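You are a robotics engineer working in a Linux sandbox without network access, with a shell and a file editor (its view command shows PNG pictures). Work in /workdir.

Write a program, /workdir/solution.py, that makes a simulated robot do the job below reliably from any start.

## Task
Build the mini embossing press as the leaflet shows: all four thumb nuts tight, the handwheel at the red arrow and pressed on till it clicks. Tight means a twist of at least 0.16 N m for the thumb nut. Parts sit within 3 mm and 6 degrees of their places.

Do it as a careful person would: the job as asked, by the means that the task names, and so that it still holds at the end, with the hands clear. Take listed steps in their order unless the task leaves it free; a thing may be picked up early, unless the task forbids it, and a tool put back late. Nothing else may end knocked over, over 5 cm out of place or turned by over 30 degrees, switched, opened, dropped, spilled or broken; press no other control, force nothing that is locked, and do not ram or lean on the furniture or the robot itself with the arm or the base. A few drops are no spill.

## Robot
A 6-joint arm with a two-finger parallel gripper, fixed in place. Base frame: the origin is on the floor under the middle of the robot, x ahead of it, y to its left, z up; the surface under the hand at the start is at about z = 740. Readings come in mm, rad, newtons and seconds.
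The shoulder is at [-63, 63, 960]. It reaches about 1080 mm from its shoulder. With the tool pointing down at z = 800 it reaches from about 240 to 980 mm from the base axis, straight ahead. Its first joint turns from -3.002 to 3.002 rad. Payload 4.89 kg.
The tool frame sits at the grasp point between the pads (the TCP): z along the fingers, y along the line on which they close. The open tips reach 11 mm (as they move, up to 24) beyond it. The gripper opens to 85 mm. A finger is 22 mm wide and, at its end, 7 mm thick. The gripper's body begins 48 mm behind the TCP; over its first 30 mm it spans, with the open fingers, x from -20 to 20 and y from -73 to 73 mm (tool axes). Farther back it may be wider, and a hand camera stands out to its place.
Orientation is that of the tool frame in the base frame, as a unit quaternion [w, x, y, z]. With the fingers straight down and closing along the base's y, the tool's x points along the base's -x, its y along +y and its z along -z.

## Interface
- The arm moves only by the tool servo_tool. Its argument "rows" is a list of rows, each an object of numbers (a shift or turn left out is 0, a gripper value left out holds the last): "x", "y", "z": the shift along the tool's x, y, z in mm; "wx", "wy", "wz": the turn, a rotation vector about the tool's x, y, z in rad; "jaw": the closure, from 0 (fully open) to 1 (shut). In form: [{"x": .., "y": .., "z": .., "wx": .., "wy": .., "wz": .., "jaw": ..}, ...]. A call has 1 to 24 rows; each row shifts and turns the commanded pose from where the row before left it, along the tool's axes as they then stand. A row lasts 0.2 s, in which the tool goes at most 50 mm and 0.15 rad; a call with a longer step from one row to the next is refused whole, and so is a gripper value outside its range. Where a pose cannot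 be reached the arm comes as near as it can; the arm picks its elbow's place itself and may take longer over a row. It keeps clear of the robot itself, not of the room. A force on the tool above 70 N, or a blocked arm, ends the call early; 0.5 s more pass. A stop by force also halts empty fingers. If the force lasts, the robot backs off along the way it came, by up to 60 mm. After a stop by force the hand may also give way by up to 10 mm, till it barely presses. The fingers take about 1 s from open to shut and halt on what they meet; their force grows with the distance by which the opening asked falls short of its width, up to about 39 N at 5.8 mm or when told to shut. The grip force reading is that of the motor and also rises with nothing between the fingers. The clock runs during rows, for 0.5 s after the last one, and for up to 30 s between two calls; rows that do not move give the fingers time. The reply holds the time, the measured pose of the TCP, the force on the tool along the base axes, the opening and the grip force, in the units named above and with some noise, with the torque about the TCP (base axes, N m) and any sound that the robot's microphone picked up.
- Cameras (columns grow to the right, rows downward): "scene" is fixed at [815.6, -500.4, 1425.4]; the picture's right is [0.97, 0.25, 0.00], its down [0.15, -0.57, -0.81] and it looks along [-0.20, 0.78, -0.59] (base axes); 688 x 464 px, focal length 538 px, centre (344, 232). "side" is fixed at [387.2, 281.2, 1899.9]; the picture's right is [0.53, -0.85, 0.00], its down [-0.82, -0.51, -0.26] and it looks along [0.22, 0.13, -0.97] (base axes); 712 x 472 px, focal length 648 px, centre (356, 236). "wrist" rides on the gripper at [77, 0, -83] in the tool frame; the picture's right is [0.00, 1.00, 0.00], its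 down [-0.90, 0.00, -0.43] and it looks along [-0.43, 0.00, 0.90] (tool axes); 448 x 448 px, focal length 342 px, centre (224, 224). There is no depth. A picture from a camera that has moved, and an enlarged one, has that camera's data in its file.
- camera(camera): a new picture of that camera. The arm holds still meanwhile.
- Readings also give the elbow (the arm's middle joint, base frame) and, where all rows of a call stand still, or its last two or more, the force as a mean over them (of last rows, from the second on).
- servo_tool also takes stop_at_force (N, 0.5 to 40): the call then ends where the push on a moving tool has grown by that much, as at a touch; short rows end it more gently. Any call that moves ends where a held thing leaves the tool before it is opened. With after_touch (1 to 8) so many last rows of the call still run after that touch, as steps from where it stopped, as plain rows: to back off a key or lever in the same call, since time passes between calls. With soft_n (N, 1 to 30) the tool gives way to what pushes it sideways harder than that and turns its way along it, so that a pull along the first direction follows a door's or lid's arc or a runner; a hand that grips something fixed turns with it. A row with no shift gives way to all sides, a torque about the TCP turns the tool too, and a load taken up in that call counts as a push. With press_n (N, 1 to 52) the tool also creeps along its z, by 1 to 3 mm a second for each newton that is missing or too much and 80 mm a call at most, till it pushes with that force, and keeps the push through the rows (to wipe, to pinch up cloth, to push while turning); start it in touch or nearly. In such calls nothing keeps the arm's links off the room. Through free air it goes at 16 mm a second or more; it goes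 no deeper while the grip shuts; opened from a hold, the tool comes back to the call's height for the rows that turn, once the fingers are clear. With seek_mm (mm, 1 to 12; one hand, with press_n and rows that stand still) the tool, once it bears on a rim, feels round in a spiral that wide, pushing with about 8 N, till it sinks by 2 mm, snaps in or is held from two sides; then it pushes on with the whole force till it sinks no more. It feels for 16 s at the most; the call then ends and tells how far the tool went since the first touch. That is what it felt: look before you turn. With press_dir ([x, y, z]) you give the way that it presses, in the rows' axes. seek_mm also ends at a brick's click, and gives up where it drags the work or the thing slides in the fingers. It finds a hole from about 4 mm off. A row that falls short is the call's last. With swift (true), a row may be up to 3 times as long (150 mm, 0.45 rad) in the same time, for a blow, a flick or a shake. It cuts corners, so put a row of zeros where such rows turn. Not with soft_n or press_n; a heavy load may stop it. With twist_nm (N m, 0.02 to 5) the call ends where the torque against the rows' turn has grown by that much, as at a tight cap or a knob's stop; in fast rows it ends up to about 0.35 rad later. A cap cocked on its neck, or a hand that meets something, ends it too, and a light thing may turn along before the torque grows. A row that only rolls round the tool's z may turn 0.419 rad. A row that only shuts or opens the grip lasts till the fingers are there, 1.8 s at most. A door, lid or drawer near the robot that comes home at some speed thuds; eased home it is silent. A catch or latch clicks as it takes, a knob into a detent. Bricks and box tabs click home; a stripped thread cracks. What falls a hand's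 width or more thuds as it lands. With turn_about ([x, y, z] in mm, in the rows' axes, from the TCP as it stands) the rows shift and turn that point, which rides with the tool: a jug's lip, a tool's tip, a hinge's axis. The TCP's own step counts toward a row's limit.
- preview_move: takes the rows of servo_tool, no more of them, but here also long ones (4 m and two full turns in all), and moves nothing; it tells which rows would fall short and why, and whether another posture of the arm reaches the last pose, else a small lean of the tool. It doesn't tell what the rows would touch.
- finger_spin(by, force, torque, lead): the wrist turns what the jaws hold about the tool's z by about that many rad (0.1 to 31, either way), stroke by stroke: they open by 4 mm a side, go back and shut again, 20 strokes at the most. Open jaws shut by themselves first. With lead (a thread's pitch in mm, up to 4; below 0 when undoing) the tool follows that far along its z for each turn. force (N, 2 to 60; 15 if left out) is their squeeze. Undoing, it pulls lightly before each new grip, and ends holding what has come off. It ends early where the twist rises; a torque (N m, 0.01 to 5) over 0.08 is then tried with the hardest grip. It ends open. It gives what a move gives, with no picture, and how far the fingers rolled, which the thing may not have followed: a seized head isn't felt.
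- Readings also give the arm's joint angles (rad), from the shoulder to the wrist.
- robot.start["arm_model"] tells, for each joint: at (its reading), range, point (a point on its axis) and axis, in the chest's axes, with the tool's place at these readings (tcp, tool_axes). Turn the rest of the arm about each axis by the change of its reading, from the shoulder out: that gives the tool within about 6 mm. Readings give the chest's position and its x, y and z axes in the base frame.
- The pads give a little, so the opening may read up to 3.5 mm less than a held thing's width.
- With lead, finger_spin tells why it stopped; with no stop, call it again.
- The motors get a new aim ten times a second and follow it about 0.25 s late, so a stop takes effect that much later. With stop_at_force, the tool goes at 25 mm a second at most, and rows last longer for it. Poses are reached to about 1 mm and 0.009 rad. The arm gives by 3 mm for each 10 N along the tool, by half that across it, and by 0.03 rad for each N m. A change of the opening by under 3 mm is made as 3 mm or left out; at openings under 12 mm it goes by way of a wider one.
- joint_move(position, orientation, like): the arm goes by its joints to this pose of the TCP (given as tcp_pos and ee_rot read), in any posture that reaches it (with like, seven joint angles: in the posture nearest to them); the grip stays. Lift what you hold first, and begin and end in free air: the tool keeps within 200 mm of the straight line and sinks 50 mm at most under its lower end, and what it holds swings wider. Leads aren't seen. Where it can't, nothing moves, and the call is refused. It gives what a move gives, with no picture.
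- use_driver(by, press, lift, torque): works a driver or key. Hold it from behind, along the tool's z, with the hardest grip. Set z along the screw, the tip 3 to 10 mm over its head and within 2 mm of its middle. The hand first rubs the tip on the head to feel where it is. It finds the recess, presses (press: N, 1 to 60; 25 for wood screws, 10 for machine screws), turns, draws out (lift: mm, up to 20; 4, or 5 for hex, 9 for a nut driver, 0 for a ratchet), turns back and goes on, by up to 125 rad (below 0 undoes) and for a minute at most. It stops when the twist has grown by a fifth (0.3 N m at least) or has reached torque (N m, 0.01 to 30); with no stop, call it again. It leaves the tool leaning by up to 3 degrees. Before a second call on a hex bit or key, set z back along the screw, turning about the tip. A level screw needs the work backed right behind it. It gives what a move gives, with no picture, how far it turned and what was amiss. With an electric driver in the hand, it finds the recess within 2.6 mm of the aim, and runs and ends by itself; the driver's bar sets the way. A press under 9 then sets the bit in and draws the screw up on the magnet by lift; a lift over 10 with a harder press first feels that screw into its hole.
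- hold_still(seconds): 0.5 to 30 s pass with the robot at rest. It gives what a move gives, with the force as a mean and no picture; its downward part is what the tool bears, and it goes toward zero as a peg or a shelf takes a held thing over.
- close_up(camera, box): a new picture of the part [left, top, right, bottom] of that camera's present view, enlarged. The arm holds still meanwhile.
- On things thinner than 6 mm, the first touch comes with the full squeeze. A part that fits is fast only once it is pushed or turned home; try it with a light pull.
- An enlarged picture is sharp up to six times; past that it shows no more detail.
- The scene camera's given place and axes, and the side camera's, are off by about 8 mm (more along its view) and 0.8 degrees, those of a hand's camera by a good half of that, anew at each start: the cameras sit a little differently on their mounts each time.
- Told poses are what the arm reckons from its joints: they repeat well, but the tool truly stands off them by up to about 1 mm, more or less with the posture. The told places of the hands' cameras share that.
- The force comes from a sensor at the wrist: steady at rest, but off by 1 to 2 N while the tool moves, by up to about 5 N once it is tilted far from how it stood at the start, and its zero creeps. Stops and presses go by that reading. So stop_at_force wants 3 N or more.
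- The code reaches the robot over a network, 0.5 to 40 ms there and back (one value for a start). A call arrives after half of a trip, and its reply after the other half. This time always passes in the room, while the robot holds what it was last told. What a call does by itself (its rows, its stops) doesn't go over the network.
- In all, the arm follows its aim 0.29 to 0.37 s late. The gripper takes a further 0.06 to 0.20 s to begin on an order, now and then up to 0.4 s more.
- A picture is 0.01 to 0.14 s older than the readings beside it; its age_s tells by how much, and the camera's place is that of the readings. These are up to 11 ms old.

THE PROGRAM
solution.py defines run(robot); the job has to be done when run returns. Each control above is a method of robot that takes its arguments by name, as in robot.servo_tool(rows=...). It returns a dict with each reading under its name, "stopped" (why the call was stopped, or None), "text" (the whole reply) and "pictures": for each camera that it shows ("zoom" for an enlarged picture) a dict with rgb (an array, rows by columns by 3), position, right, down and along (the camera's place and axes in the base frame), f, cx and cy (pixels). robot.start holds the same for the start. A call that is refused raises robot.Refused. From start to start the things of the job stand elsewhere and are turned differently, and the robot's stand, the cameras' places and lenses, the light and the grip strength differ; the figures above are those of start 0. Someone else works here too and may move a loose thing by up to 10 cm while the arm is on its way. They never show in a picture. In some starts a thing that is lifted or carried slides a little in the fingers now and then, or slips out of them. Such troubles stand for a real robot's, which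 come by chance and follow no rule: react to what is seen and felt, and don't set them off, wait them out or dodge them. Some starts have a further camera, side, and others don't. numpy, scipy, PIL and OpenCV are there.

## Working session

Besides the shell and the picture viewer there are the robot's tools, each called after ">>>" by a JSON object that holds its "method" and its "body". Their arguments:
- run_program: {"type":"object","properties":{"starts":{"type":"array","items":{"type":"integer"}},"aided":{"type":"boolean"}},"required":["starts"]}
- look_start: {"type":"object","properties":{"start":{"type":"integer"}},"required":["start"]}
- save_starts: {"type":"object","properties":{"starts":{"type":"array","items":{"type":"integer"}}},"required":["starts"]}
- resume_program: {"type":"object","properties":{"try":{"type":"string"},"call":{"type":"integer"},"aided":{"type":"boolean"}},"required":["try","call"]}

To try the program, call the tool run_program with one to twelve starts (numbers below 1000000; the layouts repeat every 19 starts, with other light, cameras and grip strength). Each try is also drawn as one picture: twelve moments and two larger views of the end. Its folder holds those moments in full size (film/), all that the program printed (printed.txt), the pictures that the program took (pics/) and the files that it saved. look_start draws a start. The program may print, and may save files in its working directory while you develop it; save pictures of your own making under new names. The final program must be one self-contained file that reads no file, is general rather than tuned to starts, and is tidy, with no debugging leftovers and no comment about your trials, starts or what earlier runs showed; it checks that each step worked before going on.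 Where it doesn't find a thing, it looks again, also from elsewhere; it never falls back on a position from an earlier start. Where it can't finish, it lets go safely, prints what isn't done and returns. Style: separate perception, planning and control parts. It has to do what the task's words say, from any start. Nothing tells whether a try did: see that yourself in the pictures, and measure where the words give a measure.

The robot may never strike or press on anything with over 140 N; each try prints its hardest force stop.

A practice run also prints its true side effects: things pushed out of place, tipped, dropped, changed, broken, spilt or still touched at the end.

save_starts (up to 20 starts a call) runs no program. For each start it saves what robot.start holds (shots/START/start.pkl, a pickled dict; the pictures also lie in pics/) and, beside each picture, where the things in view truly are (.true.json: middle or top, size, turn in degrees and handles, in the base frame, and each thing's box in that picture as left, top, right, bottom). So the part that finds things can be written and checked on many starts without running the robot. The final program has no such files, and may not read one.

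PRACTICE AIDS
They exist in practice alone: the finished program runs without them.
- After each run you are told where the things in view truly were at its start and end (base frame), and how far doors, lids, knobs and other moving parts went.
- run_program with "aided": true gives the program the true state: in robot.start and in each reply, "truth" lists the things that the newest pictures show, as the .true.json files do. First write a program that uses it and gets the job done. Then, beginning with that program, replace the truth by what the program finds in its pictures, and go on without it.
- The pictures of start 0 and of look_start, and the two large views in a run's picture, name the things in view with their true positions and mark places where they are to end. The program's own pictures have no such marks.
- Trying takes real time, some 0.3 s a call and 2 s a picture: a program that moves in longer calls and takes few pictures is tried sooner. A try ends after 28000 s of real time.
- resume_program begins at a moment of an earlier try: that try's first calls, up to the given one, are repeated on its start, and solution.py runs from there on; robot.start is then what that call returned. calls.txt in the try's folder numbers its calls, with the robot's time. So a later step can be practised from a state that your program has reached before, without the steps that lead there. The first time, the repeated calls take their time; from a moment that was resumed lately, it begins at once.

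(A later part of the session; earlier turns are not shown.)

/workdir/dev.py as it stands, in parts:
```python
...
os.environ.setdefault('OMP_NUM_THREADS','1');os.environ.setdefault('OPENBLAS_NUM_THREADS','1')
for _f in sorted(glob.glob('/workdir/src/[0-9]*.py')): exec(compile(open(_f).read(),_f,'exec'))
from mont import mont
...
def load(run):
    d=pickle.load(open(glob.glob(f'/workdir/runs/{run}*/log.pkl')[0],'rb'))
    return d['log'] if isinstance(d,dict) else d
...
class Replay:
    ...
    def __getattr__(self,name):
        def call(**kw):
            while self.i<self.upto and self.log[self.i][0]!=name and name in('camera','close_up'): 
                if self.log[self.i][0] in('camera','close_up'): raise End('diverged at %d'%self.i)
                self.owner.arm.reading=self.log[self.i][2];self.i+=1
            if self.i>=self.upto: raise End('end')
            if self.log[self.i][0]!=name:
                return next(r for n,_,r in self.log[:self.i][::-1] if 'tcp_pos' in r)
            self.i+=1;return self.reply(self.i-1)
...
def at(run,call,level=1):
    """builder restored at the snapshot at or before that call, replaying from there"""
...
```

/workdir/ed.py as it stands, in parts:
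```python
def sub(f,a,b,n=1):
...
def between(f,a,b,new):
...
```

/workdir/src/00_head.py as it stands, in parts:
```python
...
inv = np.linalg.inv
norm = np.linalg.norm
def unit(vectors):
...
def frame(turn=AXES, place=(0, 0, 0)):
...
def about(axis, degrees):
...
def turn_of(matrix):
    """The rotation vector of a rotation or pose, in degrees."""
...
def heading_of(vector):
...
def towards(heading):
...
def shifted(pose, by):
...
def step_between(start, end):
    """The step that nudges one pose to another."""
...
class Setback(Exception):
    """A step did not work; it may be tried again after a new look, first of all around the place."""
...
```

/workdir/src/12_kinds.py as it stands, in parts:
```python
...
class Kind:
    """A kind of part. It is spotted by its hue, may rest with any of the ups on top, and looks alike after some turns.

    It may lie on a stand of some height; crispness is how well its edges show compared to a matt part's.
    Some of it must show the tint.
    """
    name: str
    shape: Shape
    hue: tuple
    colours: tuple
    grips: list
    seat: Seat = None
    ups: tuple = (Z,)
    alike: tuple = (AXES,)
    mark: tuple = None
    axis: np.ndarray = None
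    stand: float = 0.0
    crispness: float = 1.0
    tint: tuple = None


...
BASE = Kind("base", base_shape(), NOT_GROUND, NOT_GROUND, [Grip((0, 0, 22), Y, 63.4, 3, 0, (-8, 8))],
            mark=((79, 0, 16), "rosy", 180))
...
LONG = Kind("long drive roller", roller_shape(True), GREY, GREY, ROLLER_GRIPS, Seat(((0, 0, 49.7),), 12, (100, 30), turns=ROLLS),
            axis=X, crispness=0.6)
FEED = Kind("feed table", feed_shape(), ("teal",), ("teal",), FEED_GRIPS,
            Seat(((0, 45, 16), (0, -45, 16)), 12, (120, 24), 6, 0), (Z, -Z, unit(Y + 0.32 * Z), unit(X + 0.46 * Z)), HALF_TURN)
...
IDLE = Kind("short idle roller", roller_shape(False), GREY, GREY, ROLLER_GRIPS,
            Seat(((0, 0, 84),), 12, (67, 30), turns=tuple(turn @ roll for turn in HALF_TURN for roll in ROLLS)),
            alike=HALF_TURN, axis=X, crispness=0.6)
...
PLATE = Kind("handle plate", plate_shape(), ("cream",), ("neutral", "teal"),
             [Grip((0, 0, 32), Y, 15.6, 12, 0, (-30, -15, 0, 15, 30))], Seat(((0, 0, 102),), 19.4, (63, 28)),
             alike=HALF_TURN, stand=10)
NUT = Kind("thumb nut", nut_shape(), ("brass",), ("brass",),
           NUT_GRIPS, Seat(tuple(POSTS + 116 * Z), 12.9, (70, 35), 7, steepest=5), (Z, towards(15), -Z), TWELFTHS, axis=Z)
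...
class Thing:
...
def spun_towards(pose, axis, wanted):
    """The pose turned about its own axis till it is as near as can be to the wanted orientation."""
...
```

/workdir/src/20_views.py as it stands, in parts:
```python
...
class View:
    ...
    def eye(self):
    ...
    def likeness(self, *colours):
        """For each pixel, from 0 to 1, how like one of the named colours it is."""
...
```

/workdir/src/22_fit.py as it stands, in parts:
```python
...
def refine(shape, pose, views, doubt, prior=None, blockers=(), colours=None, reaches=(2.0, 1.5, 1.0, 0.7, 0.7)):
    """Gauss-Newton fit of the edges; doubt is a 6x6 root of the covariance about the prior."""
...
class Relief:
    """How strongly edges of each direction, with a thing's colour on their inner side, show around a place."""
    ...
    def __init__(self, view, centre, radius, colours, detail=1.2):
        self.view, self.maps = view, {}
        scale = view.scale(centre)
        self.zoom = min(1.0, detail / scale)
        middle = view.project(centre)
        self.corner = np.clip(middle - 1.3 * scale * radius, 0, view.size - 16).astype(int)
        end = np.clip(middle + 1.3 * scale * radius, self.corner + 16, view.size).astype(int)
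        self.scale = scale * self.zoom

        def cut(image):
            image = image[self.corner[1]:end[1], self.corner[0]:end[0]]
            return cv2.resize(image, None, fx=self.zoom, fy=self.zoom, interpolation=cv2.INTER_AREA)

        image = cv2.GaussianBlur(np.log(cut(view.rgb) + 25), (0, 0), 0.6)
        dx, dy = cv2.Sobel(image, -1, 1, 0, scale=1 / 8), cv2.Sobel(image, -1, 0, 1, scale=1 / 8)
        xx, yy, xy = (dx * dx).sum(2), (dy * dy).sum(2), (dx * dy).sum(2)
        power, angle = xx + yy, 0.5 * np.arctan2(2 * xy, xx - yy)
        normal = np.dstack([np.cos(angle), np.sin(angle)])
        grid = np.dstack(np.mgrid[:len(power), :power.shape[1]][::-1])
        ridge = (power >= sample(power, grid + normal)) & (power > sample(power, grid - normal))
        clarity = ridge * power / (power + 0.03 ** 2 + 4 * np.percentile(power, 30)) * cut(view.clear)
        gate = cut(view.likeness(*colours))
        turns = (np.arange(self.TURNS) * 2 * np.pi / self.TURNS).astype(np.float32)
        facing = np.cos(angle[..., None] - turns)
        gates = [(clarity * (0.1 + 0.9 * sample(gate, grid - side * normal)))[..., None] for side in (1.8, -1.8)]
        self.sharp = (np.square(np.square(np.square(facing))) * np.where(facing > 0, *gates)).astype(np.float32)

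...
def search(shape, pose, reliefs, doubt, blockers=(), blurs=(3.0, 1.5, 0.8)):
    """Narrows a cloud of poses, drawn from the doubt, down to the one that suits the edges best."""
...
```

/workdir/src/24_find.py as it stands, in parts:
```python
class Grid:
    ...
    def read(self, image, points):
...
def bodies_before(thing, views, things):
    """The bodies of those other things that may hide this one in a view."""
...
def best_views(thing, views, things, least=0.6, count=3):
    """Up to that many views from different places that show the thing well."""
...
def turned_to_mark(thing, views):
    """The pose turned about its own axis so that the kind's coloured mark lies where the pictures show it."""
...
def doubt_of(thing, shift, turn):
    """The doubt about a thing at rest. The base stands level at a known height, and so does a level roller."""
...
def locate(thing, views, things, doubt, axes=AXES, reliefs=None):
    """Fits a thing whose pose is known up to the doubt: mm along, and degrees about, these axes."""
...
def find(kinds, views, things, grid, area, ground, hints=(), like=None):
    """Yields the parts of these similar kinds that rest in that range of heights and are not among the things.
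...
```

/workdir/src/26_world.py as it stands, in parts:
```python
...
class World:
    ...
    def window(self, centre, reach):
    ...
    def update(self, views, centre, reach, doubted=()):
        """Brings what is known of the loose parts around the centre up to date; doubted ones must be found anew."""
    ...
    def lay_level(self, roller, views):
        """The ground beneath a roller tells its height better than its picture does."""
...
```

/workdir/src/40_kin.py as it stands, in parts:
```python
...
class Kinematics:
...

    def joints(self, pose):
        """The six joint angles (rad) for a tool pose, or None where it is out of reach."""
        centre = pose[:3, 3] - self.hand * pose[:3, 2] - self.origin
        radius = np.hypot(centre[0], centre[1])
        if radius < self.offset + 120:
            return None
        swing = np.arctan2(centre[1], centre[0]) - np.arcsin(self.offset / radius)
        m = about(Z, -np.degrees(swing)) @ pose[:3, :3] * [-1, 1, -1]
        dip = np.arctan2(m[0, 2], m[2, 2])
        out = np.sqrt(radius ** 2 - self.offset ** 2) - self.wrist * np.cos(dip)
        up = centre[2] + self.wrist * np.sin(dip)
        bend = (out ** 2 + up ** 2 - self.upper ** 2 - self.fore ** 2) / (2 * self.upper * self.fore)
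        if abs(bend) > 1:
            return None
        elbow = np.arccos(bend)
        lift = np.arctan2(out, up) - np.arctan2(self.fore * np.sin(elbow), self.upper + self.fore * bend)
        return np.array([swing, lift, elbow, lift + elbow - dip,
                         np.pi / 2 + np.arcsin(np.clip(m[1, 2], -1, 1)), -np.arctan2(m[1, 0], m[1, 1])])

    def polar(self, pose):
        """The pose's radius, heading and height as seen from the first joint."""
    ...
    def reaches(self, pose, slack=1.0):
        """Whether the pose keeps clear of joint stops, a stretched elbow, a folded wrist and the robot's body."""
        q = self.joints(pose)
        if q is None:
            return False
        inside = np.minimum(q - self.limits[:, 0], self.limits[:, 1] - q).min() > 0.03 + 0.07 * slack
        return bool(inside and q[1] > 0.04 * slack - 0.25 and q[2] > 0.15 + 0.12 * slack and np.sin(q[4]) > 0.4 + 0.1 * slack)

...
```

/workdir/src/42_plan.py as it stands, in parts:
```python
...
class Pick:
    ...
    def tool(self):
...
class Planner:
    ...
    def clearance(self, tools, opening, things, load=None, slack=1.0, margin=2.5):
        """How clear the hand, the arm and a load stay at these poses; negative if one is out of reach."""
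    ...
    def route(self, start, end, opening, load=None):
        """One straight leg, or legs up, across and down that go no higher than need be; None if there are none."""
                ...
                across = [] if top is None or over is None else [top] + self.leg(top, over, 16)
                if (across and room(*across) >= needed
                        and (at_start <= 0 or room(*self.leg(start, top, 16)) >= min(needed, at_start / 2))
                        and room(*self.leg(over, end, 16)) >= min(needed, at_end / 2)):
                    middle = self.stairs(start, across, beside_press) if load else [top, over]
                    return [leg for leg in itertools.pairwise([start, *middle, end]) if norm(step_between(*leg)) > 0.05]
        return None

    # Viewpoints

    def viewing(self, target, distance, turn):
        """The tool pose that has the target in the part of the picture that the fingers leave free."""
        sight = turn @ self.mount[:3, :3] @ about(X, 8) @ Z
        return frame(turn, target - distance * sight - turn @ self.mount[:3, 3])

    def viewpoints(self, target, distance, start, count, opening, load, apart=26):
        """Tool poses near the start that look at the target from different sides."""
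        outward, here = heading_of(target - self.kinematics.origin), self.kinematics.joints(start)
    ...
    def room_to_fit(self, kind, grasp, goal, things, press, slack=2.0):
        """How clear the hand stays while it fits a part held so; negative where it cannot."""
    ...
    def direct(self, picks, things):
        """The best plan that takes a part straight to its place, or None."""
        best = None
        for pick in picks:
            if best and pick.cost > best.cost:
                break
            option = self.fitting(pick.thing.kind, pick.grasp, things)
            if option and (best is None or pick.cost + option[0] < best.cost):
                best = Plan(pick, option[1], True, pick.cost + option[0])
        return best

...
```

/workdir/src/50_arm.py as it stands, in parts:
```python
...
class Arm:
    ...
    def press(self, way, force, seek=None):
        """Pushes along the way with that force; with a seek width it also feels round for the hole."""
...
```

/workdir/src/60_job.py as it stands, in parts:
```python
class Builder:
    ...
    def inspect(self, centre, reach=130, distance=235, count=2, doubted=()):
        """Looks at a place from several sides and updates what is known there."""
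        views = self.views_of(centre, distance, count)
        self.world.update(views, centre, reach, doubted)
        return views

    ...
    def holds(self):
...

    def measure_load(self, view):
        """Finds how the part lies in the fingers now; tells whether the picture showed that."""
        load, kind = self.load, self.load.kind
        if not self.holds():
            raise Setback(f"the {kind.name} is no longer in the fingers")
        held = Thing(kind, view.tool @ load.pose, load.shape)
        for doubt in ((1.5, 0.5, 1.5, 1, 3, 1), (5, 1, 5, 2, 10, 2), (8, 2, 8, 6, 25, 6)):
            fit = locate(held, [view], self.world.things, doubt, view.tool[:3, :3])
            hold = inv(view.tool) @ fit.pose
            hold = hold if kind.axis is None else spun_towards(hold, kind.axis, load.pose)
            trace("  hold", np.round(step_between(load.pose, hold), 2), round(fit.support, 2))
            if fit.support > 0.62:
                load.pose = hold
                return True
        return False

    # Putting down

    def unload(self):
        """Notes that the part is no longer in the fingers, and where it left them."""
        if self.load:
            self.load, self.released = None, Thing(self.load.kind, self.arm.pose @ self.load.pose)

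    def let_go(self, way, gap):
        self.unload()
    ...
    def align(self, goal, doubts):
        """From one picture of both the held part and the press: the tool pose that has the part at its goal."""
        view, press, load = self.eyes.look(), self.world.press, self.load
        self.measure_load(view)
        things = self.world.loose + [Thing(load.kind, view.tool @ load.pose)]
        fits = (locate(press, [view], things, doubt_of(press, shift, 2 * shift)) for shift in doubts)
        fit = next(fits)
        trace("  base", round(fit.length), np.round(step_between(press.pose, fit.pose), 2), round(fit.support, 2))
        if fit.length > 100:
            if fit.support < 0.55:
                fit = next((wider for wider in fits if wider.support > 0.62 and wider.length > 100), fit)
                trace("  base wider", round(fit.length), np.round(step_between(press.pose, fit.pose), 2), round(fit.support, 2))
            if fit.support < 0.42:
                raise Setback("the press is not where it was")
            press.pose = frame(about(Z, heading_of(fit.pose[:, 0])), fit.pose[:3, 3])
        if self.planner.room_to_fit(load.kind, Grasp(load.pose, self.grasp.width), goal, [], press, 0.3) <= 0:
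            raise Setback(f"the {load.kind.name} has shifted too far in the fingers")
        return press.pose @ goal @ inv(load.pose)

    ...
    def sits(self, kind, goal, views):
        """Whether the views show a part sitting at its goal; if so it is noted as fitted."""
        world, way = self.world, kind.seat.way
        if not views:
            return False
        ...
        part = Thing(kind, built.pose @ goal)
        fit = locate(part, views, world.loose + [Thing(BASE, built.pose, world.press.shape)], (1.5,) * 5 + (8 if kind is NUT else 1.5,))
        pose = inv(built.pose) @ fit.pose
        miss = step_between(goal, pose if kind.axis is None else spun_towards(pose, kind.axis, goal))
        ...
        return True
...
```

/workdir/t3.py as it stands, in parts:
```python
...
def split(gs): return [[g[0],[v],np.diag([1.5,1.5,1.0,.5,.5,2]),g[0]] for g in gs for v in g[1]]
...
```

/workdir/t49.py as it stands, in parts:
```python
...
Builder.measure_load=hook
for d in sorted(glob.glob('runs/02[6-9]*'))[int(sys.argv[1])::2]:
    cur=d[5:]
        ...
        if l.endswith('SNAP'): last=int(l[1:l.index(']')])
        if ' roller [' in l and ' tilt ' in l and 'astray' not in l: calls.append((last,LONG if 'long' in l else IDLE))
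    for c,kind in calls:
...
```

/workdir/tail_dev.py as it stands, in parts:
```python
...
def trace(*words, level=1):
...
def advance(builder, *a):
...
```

```bash
cd /workdir && cat src/24_find.py
```

```text
class Grid:
    """Square cells over a level rectangle."""

    CELL = 2.0

    def __init__(self, low, high):
        self.low = np.asarray(low[:2], float)
        self.size = tuple(int(n) for n in (np.asarray(high[:2]) - self.low) / self.CELL + 1)

    def places(self):
        return (np.dstack(np.mgrid[:self.size[1], :self.size[0]][::-1]) * self.CELL + self.low).astype(np.float32)

    def cells(self, points):
        return (np.asarray(points)[..., :2] - self.low) / self.CELL

    def read(self, image, points):
        cells = np.clip(self.cells(points) + 0.5, 0, np.subtract(self.size, 1)).astype(int)
        return image[cells[..., 1], cells[..., 0]]

    def filled(self, points):
        """The mask of the convex hull of these points."""
        hull = cv2.convexHull(np.round(self.cells(points)).astype(np.int32))
        return cv2.fillConvexPoly(np.zeros(self.size[::-1], np.uint8), hull, 1) > 0

    def flatten(self, view, image, height):
        """The picture as it would look from straight above if all in it lay at that height."""
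        lens = np.array([[view.focal, 0, view.centre[0]], [0, view.focal, view.centre[1]], [0, 0, 1]])
        plane = np.array([[self.CELL, 0, self.low[0]], [0, self.CELL, self.low[1]], [0, 0, height], [0, 0, 1]])
        return cv2.warpPerspective(image, lens @ inv(view.pose)[:3] @ plane, self.size,
                                   flags=cv2.INTER_LINEAR | cv2.WARP_INVERSE_MAP)

    def cover(self, views, masks, colours, height):
        """The share of the views in which each cell has these colours, and the number that see it."""
        total = sum(self.flatten(v, np.dstack([v.likeness(*colours) * m, m]), height) for v, m in zip(views, masks))
        return total[..., 0] / np.maximum(total[..., 1], 0.5), total[..., 1]


def opened(mask, size):
    """The mask without whatever is narrower than this many cells."""
    disc = cv2.getStructuringElement(cv2.MORPH_ELLIPSE, (size, size))
    return cv2.morphologyEx(mask.astype(np.uint8), cv2.MORPH_OPEN, disc) > 0


def depth_in(mask):
    """How far each cell lies inside the mask."""
    return cv2.distanceTransform(mask.astype(np.uint8), cv2.DIST_L2, 5) * Grid.CELL


def blobs(mask, least):
    """The connected parts of the mask that have at least this area, largest first."""
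    _, labels, stats, _ = cv2.connectedComponentsWithStats(mask.astype(np.uint8), connectivity=4)
    areas = stats[1:, cv2.CC_STAT_AREA] * Grid.CELL ** 2
    return [labels == k + 1 for k in np.argsort(-areas) if areas[k] >= least]


def unhidden(view, things):
    """1 where neither the hand nor one of the things shows."""
    mask = view.clear
    for thing in things:
        mask = mask * (1 - view.silhouette(thing.shape, thing.pose, 1 + 2.5 * min(view.scale(thing.centre), 4)))
    return mask


def bodies_before(thing, views, things):
    """The bodies of those other things that may hide this one in a view."""
    def in_line(other):
        for view in views:
            here, there = thing.centre - view.eye, other.centre - view.eye
            if norm(unit(here) - unit(there)) < thing.shape.radius / norm(here) + other.shape.radius / norm(there):
                return True
        return False

    return [body for other in things if other is not thing and in_line(other) for body in other.shape.solid.moved(other.pose)]


def share_seen(thing, view, blockers):
    """How much of the thing's surface that faces the camera is in the picture and unhidden."""
    points = apply(thing.pose, thing.shape.skin[::1 + len(thing.shape.skin) // 150])
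    seen = view.inside(view.project(points))
    blockers = view.hand_bodies() + list(blockers)
    if blockers and seen.any():
        seen &= ~Solid(blockers).hides(points + 3 * unit(view.eye - points), view.eye)
    return seen.mean()


def best_views(thing, views, things, least=0.6, count=3):
    """Up to that many views from different places that show the thing well."""
    rated = []
    for view in views:
        if view.inside(view.project(thing.centre)):
            share = share_seen(thing, view, bodies_before(thing, [view], things))
            rated.append((share ** 3 * np.sqrt(view.scale(thing.centre)) * (share >= least), view))
    chosen = []
    for worth, view in sorted(rated, key=lambda pair: -pair[0]):
        if worth > 0 and len(chosen) < count and all(norm(view.eye - other.eye) > 30 for other in chosen):
            chosen.append(view)
    return chosen


def colouring(thing, views, colours):
    """The area of the thing's silhouettes that has these colours, and the area that has not."""
    areas = np.zeros(2)
    for view in views:
        shown = view.likeness(*colours)[view.silhouette(thing.shape, thing.pose) * view.clear > 0]
        areas += np.array([shown.sum(), len(shown) - shown.sum()]) / view.scale(thing.centre) ** 2
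    return areas


def turned_to_mark(thing, views):
    """The pose turned about its own axis so that the kind's coloured mark lies where the pictures show it."""
    point, colour, step = thing.kind.mark
    poses = [thing.pose @ frame(about(Z, angle)) for angle in range(0, 360, step)]
    points, shown = np.array([apply(pose, point) for pose in poses]), 0
    for view in views:
        blurred = cv2.GaussianBlur(view.likeness(colour) * view.clear, (0, 0), 2 * min(view.scale(thing.centre), 5))
        shown = shown + sample(blurred, view.project(points)[None], cv2.BORDER_CONSTANT)[0]
    return poses[np.argmax(shown)]


def lies_level(thing):
    return thing.kind is BASE or thing.kind.axis is X and abs(thing.pose[2, 0]) < 0.02


def doubt_of(thing, shift, turn):
    """The doubt about a thing at rest. The base stands level at a known height, and so does a level roller."""
    turn = min(turn, 25 * turn / thing.shape.radius)
    return (shift, shift, 0.3, 0.05, 0.05, turn) if lies_level(thing) else (shift, shift, shift, turn, turn, turn)


def locate(thing, views, things, doubt, axes=AXES, reliefs=None):
    """Fits a thing whose pose is known up to the doubt: mm along, and degrees about, these axes."""
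    shape, kind, blockers = thing.shape, thing.kind, bodies_before(thing, views, things)
    reliefs = {} if reliefs is None else reliefs
    for view in views:
        if (view, kind.colours) not in reliefs:
            reliefs[view, kind.colours] = Relief(view, thing.centre, shape.radius + 10 + 3 * max(doubt[:3]), kind.colours)
    root = np.kron(np.eye(2), axes) * doubt
    pose = search(shape, thing.pose, [reliefs[view, kind.colours] for view in views], root, blockers)
    if kind.mark and shape is kind.shape and doubt[5] > 3:
        pose = turned_to_mark(Thing(kind, pose, shape), views)
    prior = thing.pose if kind.axis is None else spun_towards(thing.pose, kind.axis, pose)
    fit = refine(shape, pose, views, root, prior if norm(turn_of(prior @ inv(pose))) < 90 else pose, blockers, kind.colours)
    fit.support /= kind.crispness
    return fit


def which_roller(thing, views):
    """The roller with these journals, told by where a shaft shows beyond them; None if there are no journals."""
    def shaft(pose, first, last):
        side = unit(np.cross(Z, pose[:3, 0]))
        lines = np.array([[apply(pose, x * X) + y * side for x in np.linspace(first, last, 9)] for y in (0, -12, 12)])
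        shown = [sample(view.likeness(*GREY) * view.clear, view.project(lines), cv2.BORDER_CONSTANT).mean(1) for view in views]
        return max(middle - np.mean(flanks) for middle, *flanks in shown)

    ends = [thing.pose @ frame(turn) for turn in HALF_TURN]
    trace("  shaft", [round(float(shaft(pose, *span)), 2) for pose in ends for span in ((62, 72), (84, 100))], level=2)
    if min(shaft(pose, 62, 72) for pose in ends) < 0.25:
        return None
    pose = max(ends, key=lambda pose: shaft(pose, 84, 100))
    return Thing(LONG, pose) if shaft(pose, 84, 100) > 0.4 else thing


def upright(up):
    """The turn that makes this direction in a thing point up."""
    return about(X, 180) if up[2] < -0.999 else Rotation.align_vectors([Z], [up])[0].as_matrix()


@functools.lru_cache(maxsize=None)
def stencils(kind):
    """For each way to rest and each half circle of headings: turns, and filters that answer to the footprint."""
    half, result = int(kind.shape.radius / Grid.CELL) + 7, []
    grid = Grid(np.full(2, -half * Grid.CELL), np.full(2, half * Grid.CELL))
    for rest in map(upright, kind.ups):
        same = kind.mark or any(np.allclose(rest @ alike, about(Z, 180) @ rest, atol=0.01) for alike in kind.alike)
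        for first in (0,) if same else (0, 180):
            result.append([])
            for heading in np.arange(first, first + 180, min(15, 300 / kind.shape.radius)):
                turn = about(Z, heading) @ rest
                inside = np.any([grid.filled((corners - kind.shape.middle) @ turn.T) for corners in kind.shape.corners], axis=0)
                ring = abs(depth_in(~inside) - 7) < 4
                result[-1].append((turn, (inside / inside.sum() - ring / ring.sum()).astype(np.float32)))
    return result


def guesses(kinds, grid, cover, blob, ground):
    """Parts of these kinds, resting at that height, that would give the blob, each after its rating; best first."""
    rows, columns = np.nonzero(blob)
    top, left = max(rows.min() - 40, 0), max(columns.min() - 40, 0)
    window = np.s_[top:rows.max() + 41, left:columns.max() + 41]
    cover, near, result = cover[window], depth_in(~blob[window]) < 12, []
    for kind in kinds:
        for family in stencils(kind):
            answers = [(cv2.filter2D(cover, -1, stencil, borderType=cv2.BORDER_CONSTANT) * near, turn) for turn, stencil in family]
            answer, turn = max(answers, key=lambda pair: pair[0].max())
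            row, column = np.unravel_index(answer.argmax(), answer.shape)
            middle = np.r_[grid.places[top + row, left + column], ground - ((kind.shape.hull - kind.shape.middle) @ turn[2]).min()]
            result.append((answer.max(), Thing(kind, frame(turn, middle - turn @ kind.shape.middle))))
    result.sort(key=lambda pair: -pair[0])
    return [(answer, thing) for answer, thing in result if answer > max(0.3, 0.65 * result[0][0])]


def roller_rivals(guess, ground):
    """A roller mirrors its surroundings, which blurs its height; so it is tried level on either ground, and aslant."""
    low, high = (shifted(guess.pose, (height - np.mean(ground)) * Z) for height in ground)
    poses = low, high, high @ frame(about(Y, 8)), high @ frame(about(Y, -8))
    return [Thing(kind, pose @ frame(turn)) for pose in poses for kind, turn in zip((IDLE, LONG, LONG), (AXES, *HALF_TURN))]


def trials(guess, views):
    """The doubts with which to fit a guess: as lying flat, and as leaning on something. None if its colour is amiss."""
    right, wrong = colouring(guess, views, guess.kind.colours)
    shift, turn = max(5, guess.shape.radius / 11), min(15, 450 / guess.shape.radius)
    if right < 0.7 * wrong:
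        return []
    if lies_level(guess):
        return [(shift, shift, 5 if guess.kind is BASE else 0.3, 0.05, 0.05, turn)]
    return [(shift, shift, 5, tilt, tilt, turn) for tilt in (1.0, 0.8 * turn)]


def worth_of(thing, fit, views, ground):
    """How well edges and colours bear out a fit, with the ground in that range of heights; 0 where they do not."""
    kind = thing.kind
    right, wrong = colouring(thing, views, kind.colours)
    lowest = apply(fit.pose, thing.shape.hull)[:, 2].min()
    afloat = abs(lowest - np.clip(lowest, ground[0], ground[1] + kind.stand))
    least, leeway = (0.42, 20) if kind is BASE else (0.52, 10)
    trace("  guess", kind.name, np.round(thing.centre), np.round(fit.pose[2, :3], 2), round(fit.support, 2), round(fit.length), round(right), round(wrong), round(afloat), level=2)
    if fit.support < least or right < 1.2 * wrong or afloat > leeway or kind.tint and colouring(thing, views, kind.tint)[0] < 0.2 * right:
        return 0.0
    edges = fit.length * (fit.support * kind.crispness - 0.38)
    return (edges + (right - 2 * wrong) / 25) / (1 + (afloat / 8) ** 2)


def recognise(candidates, views, things, ground, least_seen=0.75):
    """The worth of the rival guess that the views bear out best, and that guess as fitted; or 0 and None."""
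    views, reliefs, best, most = best_views(candidates[0], views, things, least_seen), {}, None, 0
    for guess in candidates if views else []:
        for doubt in trials(guess, views):
            fit = locate(guess, views, things, doubt, reliefs=reliefs)
            thing = Thing(guess.kind, fit.pose, guess.shape)
            worth = worth_of(thing, fit, views, ground)
            if worth > most:
                best, most = thing, worth
    return most, best


def marks_of(kinds, grid, cover):
    """The blobs of the cover that are large enough for a part of these kinds."""
    least = 0.3 * min((family[0][1] > 0).sum() for kind in kinds for family in stencils(kind)) * Grid.CELL ** 2
    return blobs(opened(cover > 0.5, 4), least)


def shown_height(kinds):
    """How far above its ground such a part is widest in pictures from above."""
    return 16 if BASE in kinds else 1.2 * np.mean([kind.shape.middle[2] - kind.shape.hull[:, 2].min() for kind in kinds])


def find(kinds, views, things, grid, area, ground, hints=(), like=None):
    """Yields the parts of these similar kinds that rest in that range of heights and are not among the things.

    Hints are parts as they were seen before; they compete with the new guesses.
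    """
    kinds, area, things = [kind for kind in kinds if kind is not LONG], area.copy(), list(things)
    floor = np.mean(ground) + kinds[0].stand
    for _ in range(12):
        cover = grid.cover(views, [unhidden(view, things) for view in views], kinds[0].hue, floor + shown_height(kinds))[0]
        for blob in marks_of(kinds, grid, cover * area):
            candidates = [Thing(guess.kind, guess.pose, like and like.shape) for _, guess in guesses(kinds, grid, cover, blob, floor)]
            if candidates and IDLE in kinds:
                candidates = roller_rivals(candidates[0], ground)
            candidates += [hint for hint in hints if candidates and norm(hint.centre - candidates[0].centre) < 30]
            thing = recognise(candidates, views, things, ground)[1] if candidates else None
            if thing and IDLE in kinds:
                thing = which_roller(Thing(IDLE, thing.pose), best_views(candidates[0], views, things, 0.75))
            if thing and grid.read(area, thing.centre):
                things.append(thing)
                yield thing
                break
            area &= ~blob
        else:
            return


def leanings(thing):
    """The thing as it is, and leaning to each side."""
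    angle = min(28, 1200 / thing.shape.radius)
    axes = thing.pose[:3, :3].T[np.argsort(abs(thing.pose[2, :3]))[:2]]
    turns = [AXES] + [about(axis, side * angle) for axis in axes for side in (1, -1)]
    if thing.kind.axis is X:
        turns = [about(unit(np.cross(Z, thing.pose[:3, 0])), slope) for slope in (2, -2, 9, -9, 18, -18)]
    return [Thing(thing.kind, frame(turn, thing.centre - turn @ thing.centre) @ thing.pose) for turn in turns]


def find_astray(kind, views, pieces, grid, area, level, hints):
    """Parts of the kind that may lie at any height and aslant, on or between the pieces; likeliest first."""
    colours, rated, found = kind.tint or kind.hue, [], []
    alike = [piece for piece in pieces if np.subtract(*colouring(piece, views, colours)) > 0]
    masks = [unhidden(view, alike) for view in views]
    for floor in level + np.arange(0, 130, 12):
        cover, count = grid.cover(views, masks, colours, floor + shown_height([kind]))
        cover *= np.minimum(count / min(len(views), 2), 1)
        for blob in marks_of([kind], grid, cover * area)[:3]:
            rated += guesses([kind], grid, cover, blob, floor)
    for guess in list(hints) + [guess for _, guess in sorted(rated, key=lambda pair: -pair[0])[:10]]:
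        found.append(recognise(leanings(guess), views, pieces, (level, level + 150), 0.45))
    return [thing for _, thing in sorted(found, key=lambda pair: -pair[0]) if thing]
```

```bash
cd /workdir && ls -t *.py | head -60 | tr '\n' ' '; ls; grep -l "truth\|true" t*.py | tr '\n' ' '; ls runs/029_start117 | head -20
```

```text
t51.py t50.py t49.py t48.py t47.py solution.py tail_dev.py t46.py t45.py t44.py t43.py t42.py t41.py t40.py t39.py t38.py t37.py t36.py t35.py t34.py t33.py t32.py t31.py t30.py t29.py t28.py t27.py t26.py t25.py t24.py t23.py t18.py t22.py t21.py t20.py t19.py e2.py t13.py t17.py dev.py t16.py t15.py e1.py mkexp.py ed.py t14.py t12.py build.py t11.py t10.py t9.py t8.py t7.py t6.py t5.py t4.py t3.py t2.py dims.py t1.py B.npy
__pycache__
build.py
collect.py
dev.py
dims.py
e1.py
e2.py
ed.py
he0.npy
held_0.pkl
held_1.pkl
meas.py
mkexp.py
mont.py
old
pics
pr.sh
res_0.pkl
res_1.pkl
runs
shots
showlog.py
sm.sh
solution.py
src
start0
t1.py
t10.py
t11.py
t12.py
t13.py
t14.py
t15.py
t16.py
t17.py
t18.py
t19.py
t2.py
t20.py
t21.py
t22.py
t23.py
t24.py
t25.py
t26.py
t27.py
t28.py
t29.py
t3.py
t30.py
t31.py
t32.py
t33.py
t34.py
t35.py
t36.py
t37.py
t38.py
t39.py
t4.py
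t40.py
t41.py
t42.py
t43.py
t44.py
t45.py
t46.py
t47.py
t48.py
t49.py
t5.py
t50.py
t51.py
t6.py
t7.py
t8.py
t9.py
tail_dev.py
v
xl2.py
xlib.py
t1.py t10.py t13.py t19.py t20.py t21.py t22.py t25.py t26.py t27.py t28.py t43.py calls.txt
film
film.png
log.pkl
pics
printed.txt
solution.py
trace.txt
```

```bash
cd /workdir && cp -r src old/src_029 && python - <<'E'
from ed import *
sub('12','''    It may lie on a stand of some height; crispness is how well its edges show compared to a matt part's.
    Some of it must show the tint.
''','''    It may lie on a stand of some height. Some of it must show the tint. A shiny part's rim mirrors any colour.
''')
sub('12','    crispness: float = 1.0\n','    shiny: bool = False\n')
sub('12','''
            axis=X, crispness=0.6)''','''
            axis=X, shiny=True)''')
sub('12','axis=X, crispness=0.6)','axis=X, shiny=True)')
sub('22','''        gate = cut(view.likeness(*colours))
''','''        gate = cut(view.likeness(*colours)) if colours else np.ones_like(power)
''')
between('24','def locate(','def which_roller','''def locate(thing, views, things, doubt, axes=AXES, reliefs=None):
    """Fits a thing whose pose is known up to the doubt: mm along, and degrees about, these axes."""
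    shape, kind, blockers = thing.shape, thing.kind, bodies_before(thing, views, things)
    reliefs, colours = {} if reliefs is None else reliefs, None if kind.shiny else kind.colours
    for view in views:
        if (view, colours) not in reliefs:
            reliefs[view, colours] = Relief(view, thing.centre, shape.radius + 10 + 3 * max(doubt[:3]), colours)
    root = np.kron(np.eye(2), axes) * doubt
    pose = search(shape, thing.pose, [reliefs[view, colours] for view in views], root, blockers)
    if kind.mark and shape is kind.shape and doubt[5] > 3:
        pose = turned_to_mark(Thing(kind, pose, shape), views)
    prior = thing.pose if kind.axis is None else spun_towards(thing.pose, kind.axis, pose)
    return refine(shape, pose, views, root, prior if norm(turn_of(prior @ inv(pose))) < 90 else pose, blockers, colours)


''')
sub('24','fit.support * kind.crispness - 0.38','fit.support - 0.38')
E
cat ed.py | head -30; grep -n crisp src/*; cat > t52.py <<'E'
# survey find of rollers and replayed roller steps, old vs new source
import sys,glob,re,io,contextlib
src=sys.argv[1]
exec(open('dev.py').read().replace('/workdir/src/',f'/workdir/{src}/'))
out=[]
for d in sorted(glob.glob('runs/02[6-9]*')):
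    run=d[5:]
    try: S=pickle.load(open(d+'/log.pkl','rb'))['snaps']
    except Exception: continue
    k0=min(S);b,r=at(run,k0,0);w=b.world
    first=next(i for i,e in enumerate(r.log) if e[0]=='close_up')
    views=list(r.views(b.eyes.calibration,range(first)).values())
    others=[t for t in w.things if t.kind not in(LONG,IDLE)]
    sup=[];_w=worth_of
    f=list(find((IDLE,LONG),views,others,*w.window(*w.site.extent),w.ground))
    for t in f:
        w.loose=[o for o in others if o is not w.press]+f;w.lay_level(t,views)
        fit=locate(t,best_views(t,views,w.things),w.things,doubt_of(t,2,6))
        out.append((run,t.kind.name[:4],t.pose,fit.support))
    print(run,len(f),flush=True,file=sys.stderr) if len(f)!=2 else 0
pickle.dump(out,open(f'res_{sys.argv[2]}.pkl','wb'))
E
python t52.py src 1 & python t52.py old/src_029 0; wait; cat > t53.py <<'E'
import pickle,numpy as np
np.set_printoptions(precision=1,suppress=True,linewidth=170)
A,B=(pickle.load(open(f'res_{i}.pkl','rb')) for i in(0,1))
print(len(A),len(B),np.percentile([a[3] for a in A],[0,5,25,50,100])*100,np.percentile([a[3] for a in B],[0,5,25,50,100])*100)
D=[]
for a in A:
    m=[b for b in B if b[:2]==a[:2]]
    if not m: print('missing',a[0],a[1],a[2][:3,3]);continue
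    b=m[0];d=np.r_[b[2][:3,3]-a[2][:3,3],np.degrees(np.arcsin(np.linalg.norm(np.cross(a[2][:3,0],b[2][:3,0]))))];D.append(d)
    if abs(d).max()>1.5: print(a[0],a[1],a[2][:3,3],d,round(a[3],2),round(b[3],2))
print(np.std(D,axis=0))
E
python t53.py
```

```text
def sub(f,a,b,n=1):
    f='/workdir/src/'+[g for g in __import__('os').listdir('/workdir/src') if g.startswith(f)][0]
    s=open(f).read();assert s.count(a)>=1,(f,a);assert n==0 or s.count(a)==n,(f,a,s.count(a));open(f,'w').write(s.replace(a,b))
def between(f,a,b,new):
    f='/workdir/src/'+[g for g in __import__('os').listdir('/workdir/src') if g.startswith(f)][0]
    s=open(f).read();assert s.count(a)==1,(a,s.count(a));i=s.index(a);j=s.index(b,i+1) if b else len(s);open(f,'w').write(s[:i]+new+s[j:])026_start25 1
026_start31 1
Traceback (most recent call last):
  File "/workdir/t52.py", line 10, in <module>
    k0=min(S);b,r=at(run,k0,0);w=b.world
ValueError: min() iterable argument is empty
Traceback (most recent call last):
  File "/workdir/t52.py", line 10, in <module>
    k0=min(S);b,r=at(run,k0,0);w=b.world
ValueError: min() iterable argument is empty
Traceback (most recent call last):
  File "/workdir/t53.py", line 4, in <module>
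    print(len(A),len(B),np.percentile([a[3] for a in A],[0,5,25,50,100])*100,np.percentile([a[3] for a in B],[0,5,25,50,100])*100)
                                       ~^^^
KeyError: 3
```

```bash
cd /workdir && for d in runs/02[6-9]*; do grep -c SNAP $d/trace.txt | grep -q '^0' && (echo $d; head -c 600 $d/trace.txt); done; sed -i 's/    k0=min(S)/    if not S: continue\n    k0=min(S)/' t52.py; (python t52.py src 1 2>&1 | sed 's/^/new /') & (python t52.py old/src_029 0 2>&1 | sed 's/^/old /'); wait; python t53.py
```

```text
runs/026_start35
[0]   viewpoint skipped: there is no free route
[0]   viewpoint skipped: there is no free route
[0]   viewpoint skipped: there is no free route
[0]   viewpoint skipped: there is no free route
[0]   viewpoint skipped: there is no free route
[0]   viewpoint skipped: there is no free route
[0]   viewpoint skipped: there is no free route
[0]   viewpoint skipped: there is no free route
[0]   viewpoint skipped: there is no free route
[0]   viewpoint skipped: there is no free route
[0]   viewpoint skipped: there is no free route
[0]   viewpoint skipped: there is no free route
Looking again: too few vnew 026_start25 1
new 026_start31 1
new 027_start100 1
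new 029_start113 1
new 029_start115 1
new 029_start118 1
62 56 [65.1 70.  78.8 85.9 95.7] [46.  53.2 58.2 60.9 72. ]
missing 026_start25 shor [748.5  86.7 762.4]
missing 026_start31 shor [654.1 175.3 761.9]
missing 027_start100 shor [644.5 162.9 762.4]
missing 029_start113 shor [732.7 167.9 761.9]
missing 029_start115 shor [768.8 202.8 762.4]
missing 029_start118 shor [602.8 121.6 762.3]
[0.1 0.1 0.  0.2]
```

```bash
cd /workdir && python - <<'E'
from ed import *
sub('24','least, leeway = (0.42, 20) if kind is BASE else (0.52, 10)','least, leeway = (0.42, 20) if kind is BASE else (0.4 if kind.shiny else 0.52, 10)')
E
cat > t54.py <<'E'
# replay of roller steps: sits, recheck, hold
from dev import *
import dev,io,contextlib,re
for d in sorted(glob.glob('runs/02[6-9]*'))[int(sys.argv[1])::2]:
    cur=d[5:]
    lines=open(d+'/trace.txt').read().split('\n');calls=[];last=None
    for i,l in enumerate(lines):
        if l.endswith('SNAP'): last=int(l[1:l.index(']')])
        if ' roller [' in l and ' tilt ' in l and 'astray' not in l and not any('DROP' in m or 'left the' in m for m in lines[i:i+8]): calls.append((last,LONG if 'long' in l else IDLE))
    for c,kind in calls:
        b,r=at(cur,c,1);o=io.StringIO()
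        with contextlib.redirect_stdout(o):
            try: advance(b,kind,0)
            except (End,Setback) as e: print('over',e)
        for l in o.getvalue().split('\n'): print(cur,c,re.sub(' +',' ',l))
E
python t54.py 0 > v/o0.txt & python t54.py 1 > v/o1.txt; wait; cat > t55.py <<'E'
import re,numpy as np
np.set_printoptions(precision=2,suppress=True,linewidth=170)
L=open('v/o0.txt').read().split('\n')+open('v/o1.txt').read().split('\n')
for key in('recheck','hold','sits'):
    R=[(l,np.array(m[1].split(),float),float(m[2])) for l in L if (m:=re.search(key+r' \[(.*?)\] (\S+)',l))]
    s=np.array([r[2] for r in R]);d=abs(np.array([r[1] for r in R]))
    print(key,len(R),np.percentile(s,[0,2,10,50]),np.percentile(d,95,axis=0),d.max(0))
    for r in sorted(R,key=lambda r:r[2])[:5]: print('   ',r[0][:110])
print([l[:60] for l in L if ' over ' in l])
E
python t55.py
```

```text
recheck 96 [0.58 0.61 0.67 0.74] [0.8 1.1 0.5 0.  0.  0.3] [1.4 1.3 1.  0.3 0.9 1.9]
    029_start119 398  recheck [-1.4 1.2 0. -0. -0. -1.8] 0.58
    028_start109 1035  recheck [-0.1 0.9 -0.3 0. -0. 0.5] 0.6
    029_start115 164  recheck [-0.6 0.9 -0.3 -0. -0. 0.1] 0.61
    026_start31 127  recheck [-0.5 0.5 -0.3 -0. -0. -0.1] 0.62
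    027_start105 100  recheck [-0.2 0.7 -0.4 -0. -0. 0.1] 0.62
hold 146 [0.13 0.17 0.29 0.79] [ 6.65  1.12  7.07  0.09 24.97  2.9 ] [19.15  3.04 34.26  0.3  47.3   9.62]
    026_start31 127  hold [ 1.11 0.2 -0.23 0.02 0.99 1.35] 0.13
    026_start31 127  hold [ 1.03 -0.01 -0.8 0.01 -1.18 0.73] 0.13
    026_start31 127  hold [18.49 0.85 -4.54 0.03 -8.57 3.57] 0.14
    026_start31 127  hold [5.3 0.3 0.1 0.02 0.34 1.74] 0.17
    026_start31 127  hold [ 4.91 -0.06 -0. 0.02 -1.14 1.51] 0.17
sits 35 [0.   0.27 0.78 0.83] [0.93 0.8  1.26 0.   0.9  0.4 ] [1.  0.9 1.9 0.  1.3 0.5]
    026_start31 127  sits [ 0. -0. -0. -0. -0. -0.] 0.0 base [ 0.1 -0.2 -0. -0.1]
    026_start31 127  sits [-0.2 0.3 0.2 0. -0.3 -0.4] 0.39 base [-0.1 -0. -0. -0. ]
    029_start113 208  sits [-0.5 -0.2 0.2 -0. -0. 0.3] 0.62 base [ 0. 0.3 -0.1 -0. ]
    026_start31 256  sits [-0.3 0.3 1.2 0. -1.3 -0.1] 0.78 base [0.1 0.3 0.2 0.1]
    029_start113 208  sits [ 0.5 -0.1 1.9 0. -0.9 0.2] 0.78 base [ 0.1 0.4 -0. 0. ]
['028_start106 501 over the fingers met something on the way t', '028_start106 511 over the fingers met something on the way t', '028_start106 521 over the short idle roller is not between t', '028_start106 533 over the fingers met something on the way t', '028_start106 543 over the fingers met something on the way t', '028_start106 553 over the short idle roller is not between t', '026_start31 127 over the long drive roller does not sit as i', '028_start109 983 over the fingers met something on the way t', '028_start109 993 over the fingers met something on the way t', '028_start109 1003 over the short idle roller is not between ', '028_start109 1015 over the fingers met something on the way ', '028_start109 1025 over the fingers met something on the way ', '028_start109 1035 over the short idle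 roller is not between ', '028_start111 409 over the fingers met something on the way t', '028_start111 419 over the fingers met something on the way t', '028_start111 429 over the short idle roller is not between t', '028_start111 441 over the fingers met something on the way t', '028_start111 451 over the fingers met something on the way t', '028_start111 461 over the short idle roller is not between t', '029_start117 151 over the long drive roller does not go on', '029_start117 410 over the short idle roller does not go on', '029_start119 398 over the short idle roller is not between t']Traceback (most recent call last):
  File "/workdir/t54.py", line 13, in <module>
    try: advance(b,kind,0)
         ~~~~~~~^^^^^^^^^^
  File "/workdir/src/60_job.py", line 475, in advance
    builder.pick(plan.pick)
    ~~~~~~~~~~~~^^^^^^^^^^^
  File "/workdir/src/60_job.py", line 143, in pick
    self.go(shifted(pick.tool, 55 * way))
    ~~~~~~~^^^^^^^^^^^^^^^^^^^^^^^^^^^^^^
  File "/workdir/src/60_job.py", line 12, in go
    legs = self.planner.route(self.arm.aim, goal, self.arm.width, self.load)
  File "/workdir/src/42_plan.py", line 140, in route
    if room(start, *self.leg(start, end, 16)) >= needed:
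                    ~~~~~~~~^^^^^^^^^^^^^^^^
  File "/workdir/src/42_plan.py", line 106, in leg
    for *q, radius, heading, height in np.linspace(first, last, count + 1)]
                                       ~~~~~~~~~~~^^^^^^^^^^^^^^^^^^^^^^^^
    delta = np.subtract(stop, start, dtype=type(dt))
ValueError: operands could not be broadcast together with shapes (9,) (4,) 
```

```bash
cd /workdir && python - <<'E'
from ed import *
between('40','    def joints(self, pose):','        swing = ','''    def joints(self, pose):
        """The six joint angles (rad) for a tool pose; where it is out of reach, the elbow is stretched or folded."""
        centre = pose[:3, 3] - self.hand * pose[:3, 2] - self.origin
        radius = max(np.hypot(centre[0], centre[1]), self.offset + 1)
''')
sub('40','''        bend = (out ** 2 + up ** 2 - self.upper ** 2 - self.fore ** 2) / (2 * self.upper * self.fore)
        if abs(bend) > 1:
            return None
''','''        bend = np.clip((out ** 2 + up ** 2 - self.upper ** 2 - self.fore ** 2) / (2 * self.upper * self.fore), -1, 1)
''')
sub('40','''        q = self.joints(pose)
        if q is None:
            return False
        inside''','''        if self.polar(shifted(pose, -self.hand * pose[:3, 2]))[0] < self.offset + 120:
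            return False
        q = self.joints(pose)
        inside''')
E
cat > t56.py <<'E'
from dev import *
b,r=at('029_start117',410,1);w=b.world;print(b.planner.kinematics.limits)
w.loose=[t for t in w.loose if t.kind is not IDLE]
goal=frame(AXES,(0,0,84));V=r.views(b.eyes.calibration,range(440,450))
print(list(V));V=list(V.values())
import copy
for views in (V[:1],V[1:4]):
    part=Thing(IDLE,w.press.pose@goal)
    for d in (1.5,3,5):
        fit=locate(part,views,w.things,(d,)*6);print(d,step_between(goal,spun_towards(inv(w.press.pose)@fit.pose,X,goal)),fit.support)
E
python t56.py
```

```text
[[-2.97  2.97]
 [-1.66  1.95]
 [ 0.03  2.86]
 [-1.15  4.76]
 [-2.97  2.97]
 [-3.05  3.05]]
[441, 444, 446, 448]
1.5 [-2.55  1.48  1.16 -0.   -0.57 -0.02] 0.43865218231495534
3 [-3.68 -2.61 10.56 -0.    3.4  -3.42] 0.840447665000935
5 [-3.95 -2.61 10.6   0.    3.07 -3.42] 0.856336184277081
1.5 [-1.13 -1.26  0.6   0.   -0.72 -2.22] 0.4057763749105315
3 [-3.85 -2.83 10.55  0.    3.22 -3.45] 0.8413761606811587
5 [-3.87 -2.83 10.61 -0.    3.22 -3.45] 0.8390628126699561
```

```bash
cd /workdir && python - <<'E'
from ed import *
sub('24','def which_roller(','''def relocate(thing, views, things, doubts, axes=AXES):
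    """Fits with ever wider doubts till the fit is good; a wider one counts only if it is clearly better."""
    best, reliefs = None, {}
    for doubt in doubts:
        if best is None or best.support < 0.62:
            fit = locate(thing, views, things, doubt, axes)
            trace("    relocate", round(fit.length), np.round(step_between(thing.pose, fit.pose), 1), round(fit.support, 2), level=1 if best else 9)
            best = fit if best is None or fit.support > best.support + 0.1 and fit.length > 0.6 * best.length else best
    return best


def which_roller(''')
sub('24','best, reliefs = None, {}\n    for doubt in doubts','best = None\n    for doubt in doubts')
between('60','    def measure_load(','    # Putting down','''    def measure_load(self, view):
        """Finds how the part lies in the fingers now; it may slide and swing between the pads."""
        load, kind = self.load, self.load.kind
        if not self.holds():
            raise Setback(f"the {kind.name} is no longer in the fingers")
        doubts = (1.5, 0.5, 1.5, 1, 3, 1), (5, 0.7, 5, 1.5, 10, 1.5), (8, 1, 8, 4, 25, 4)
        fit = relocate(Thing(kind, view.tool @ load.pose, load.shape), [view], self.world.things, doubts, view.tool[:3, :3])
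        hold = inv(view.tool) @ fit.pose
        hold = hold if kind.axis is None else spun_towards(hold, kind.axis, load.pose)
        trace("  hold", np.round(step_between(load.pose, hold), 2), round(fit.support, 2))
        if fit.support > 0.55:
            load.pose = hold

''')
between('60','        fits = (locate(press, [view], things','        if self.planner.room_to_fit(load.kind','''        fit = relocate(press, [view], things, [doubt_of(press, shift, 2 * shift) for shift in doubts])
        trace("  base", round(fit.length), np.round(step_between(press.pose, fit.pose), 2), round(fit.support, 2))
        if fit.length > 100:
            if fit.support < 0.42:
                raise Setback("the press is not where it was")
            press.pose = frame(about(Z, heading_of(fit.pose[:, 0])), fit.pose[:3, 3])
''')
sub('60','''        fit = locate(part, views, world.loose + [Thing(BASE, built.pose, world.press.shape)], (1.5,) * 5 + (8 if kind is NUT else 1.5,))
''','''        doubts = [(spread,) * 5 + (8 if kind is NUT else spread,) for spread in (1.5, 4)]
        fit = relocate(part, views, world.loose + [Thing(BASE, built.pose, world.press.shape)], doubts)
''')
sub('60','''        self.world.update(views, centre, reach, doubted)
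        return views''','''        if views:
            self.world.update(views, centre, reach, doubted)
        return views''')
sub('60','''        legs = self.planner.route(self.arm.aim, goal, self.arm.width, self.load)
        if legs is None:
''','''        way = self.arm.aim, goal, self.arm.width, self.load
        legs = self.planner.route(*way) or self.planner.detour(*way)
        if not legs:
''')
sub('42','''    # Viewpoints
''','''    def detour(self, start, end, opening, load=None):
        """A route that first steps aside, from under whatever bars the way up; None if there is none."""
        def room(*poses):
            return self.clearance(poses, opening, self.world.things, load, 0)

        ways = [unit(towards(heading) + rise * Z) for heading in range(0, 360, 30) for rise in (0, 1)]
        ways = [way for way in ways if room(*(shifted(start, run * way) for run in (6, 14, 24))) > min(room(start) - 1, 5)]
        ways.sort(key=lambda way: -room(*(shifted(start, 24 * way + rise * Z) for rise in range(0, 120, 15))))
        for aside in (shifted(start, 24 * way) for way in ways[:2]):
            legs = self.route(aside, end, opening, load)
            if legs:
                return [(start, aside)] + legs
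        return None

    # Viewpoints
''')
E
grep -n "measure_load" src/*; cat > t47.py <<'E'
from dev import *
b,r=at('029_start113',610)
r.upto=624
try: advance(b,PLATE,1)
except (End,Setback) as e: print('over',e,r.i)
p,w,load=b.planner,b.world,b.load;start=b.arm.pose
end=shifted(w.press.pose@frame(AXES,(0,0,102))@inv(load.pose),63*Z)
print(p.route(start,end,16,load));t=time.time()
print([(e-s)[:3,3] for s,e in p.detour(start,end,16,load)],time.time()-t)
E
python t47.py | tail -3
```

```text
src/60_job.py:164:            self.measure_load(self.eyes.look())
src/60_job.py:180:    def measure_load(self, view):
src/60_job.py:210:        self.measure_load(self.eyes.look())
src/60_job.py:220:        self.measure_load(self.eyes.look())
src/60_job.py:266:        self.measure_load(view)
src/60_job.py:309:                self.measure_load(self.eyes.look())
  hold [ 0.35  0.24  0.3  -0.04 -0.12  0.2 ] 0.88
over end 624
NoneTraceback (most recent call last):
  File "/workdir/t47.py", line 9, in <module>
    print([(e-s)[:3,3] for s,e in p.detour(start,end,16,load)],time.time()-t)
                                  ~~~~~~~~^^^^^^^^^^^^^^^^^^^
TypeError: 'NoneType' object is not iterable
```

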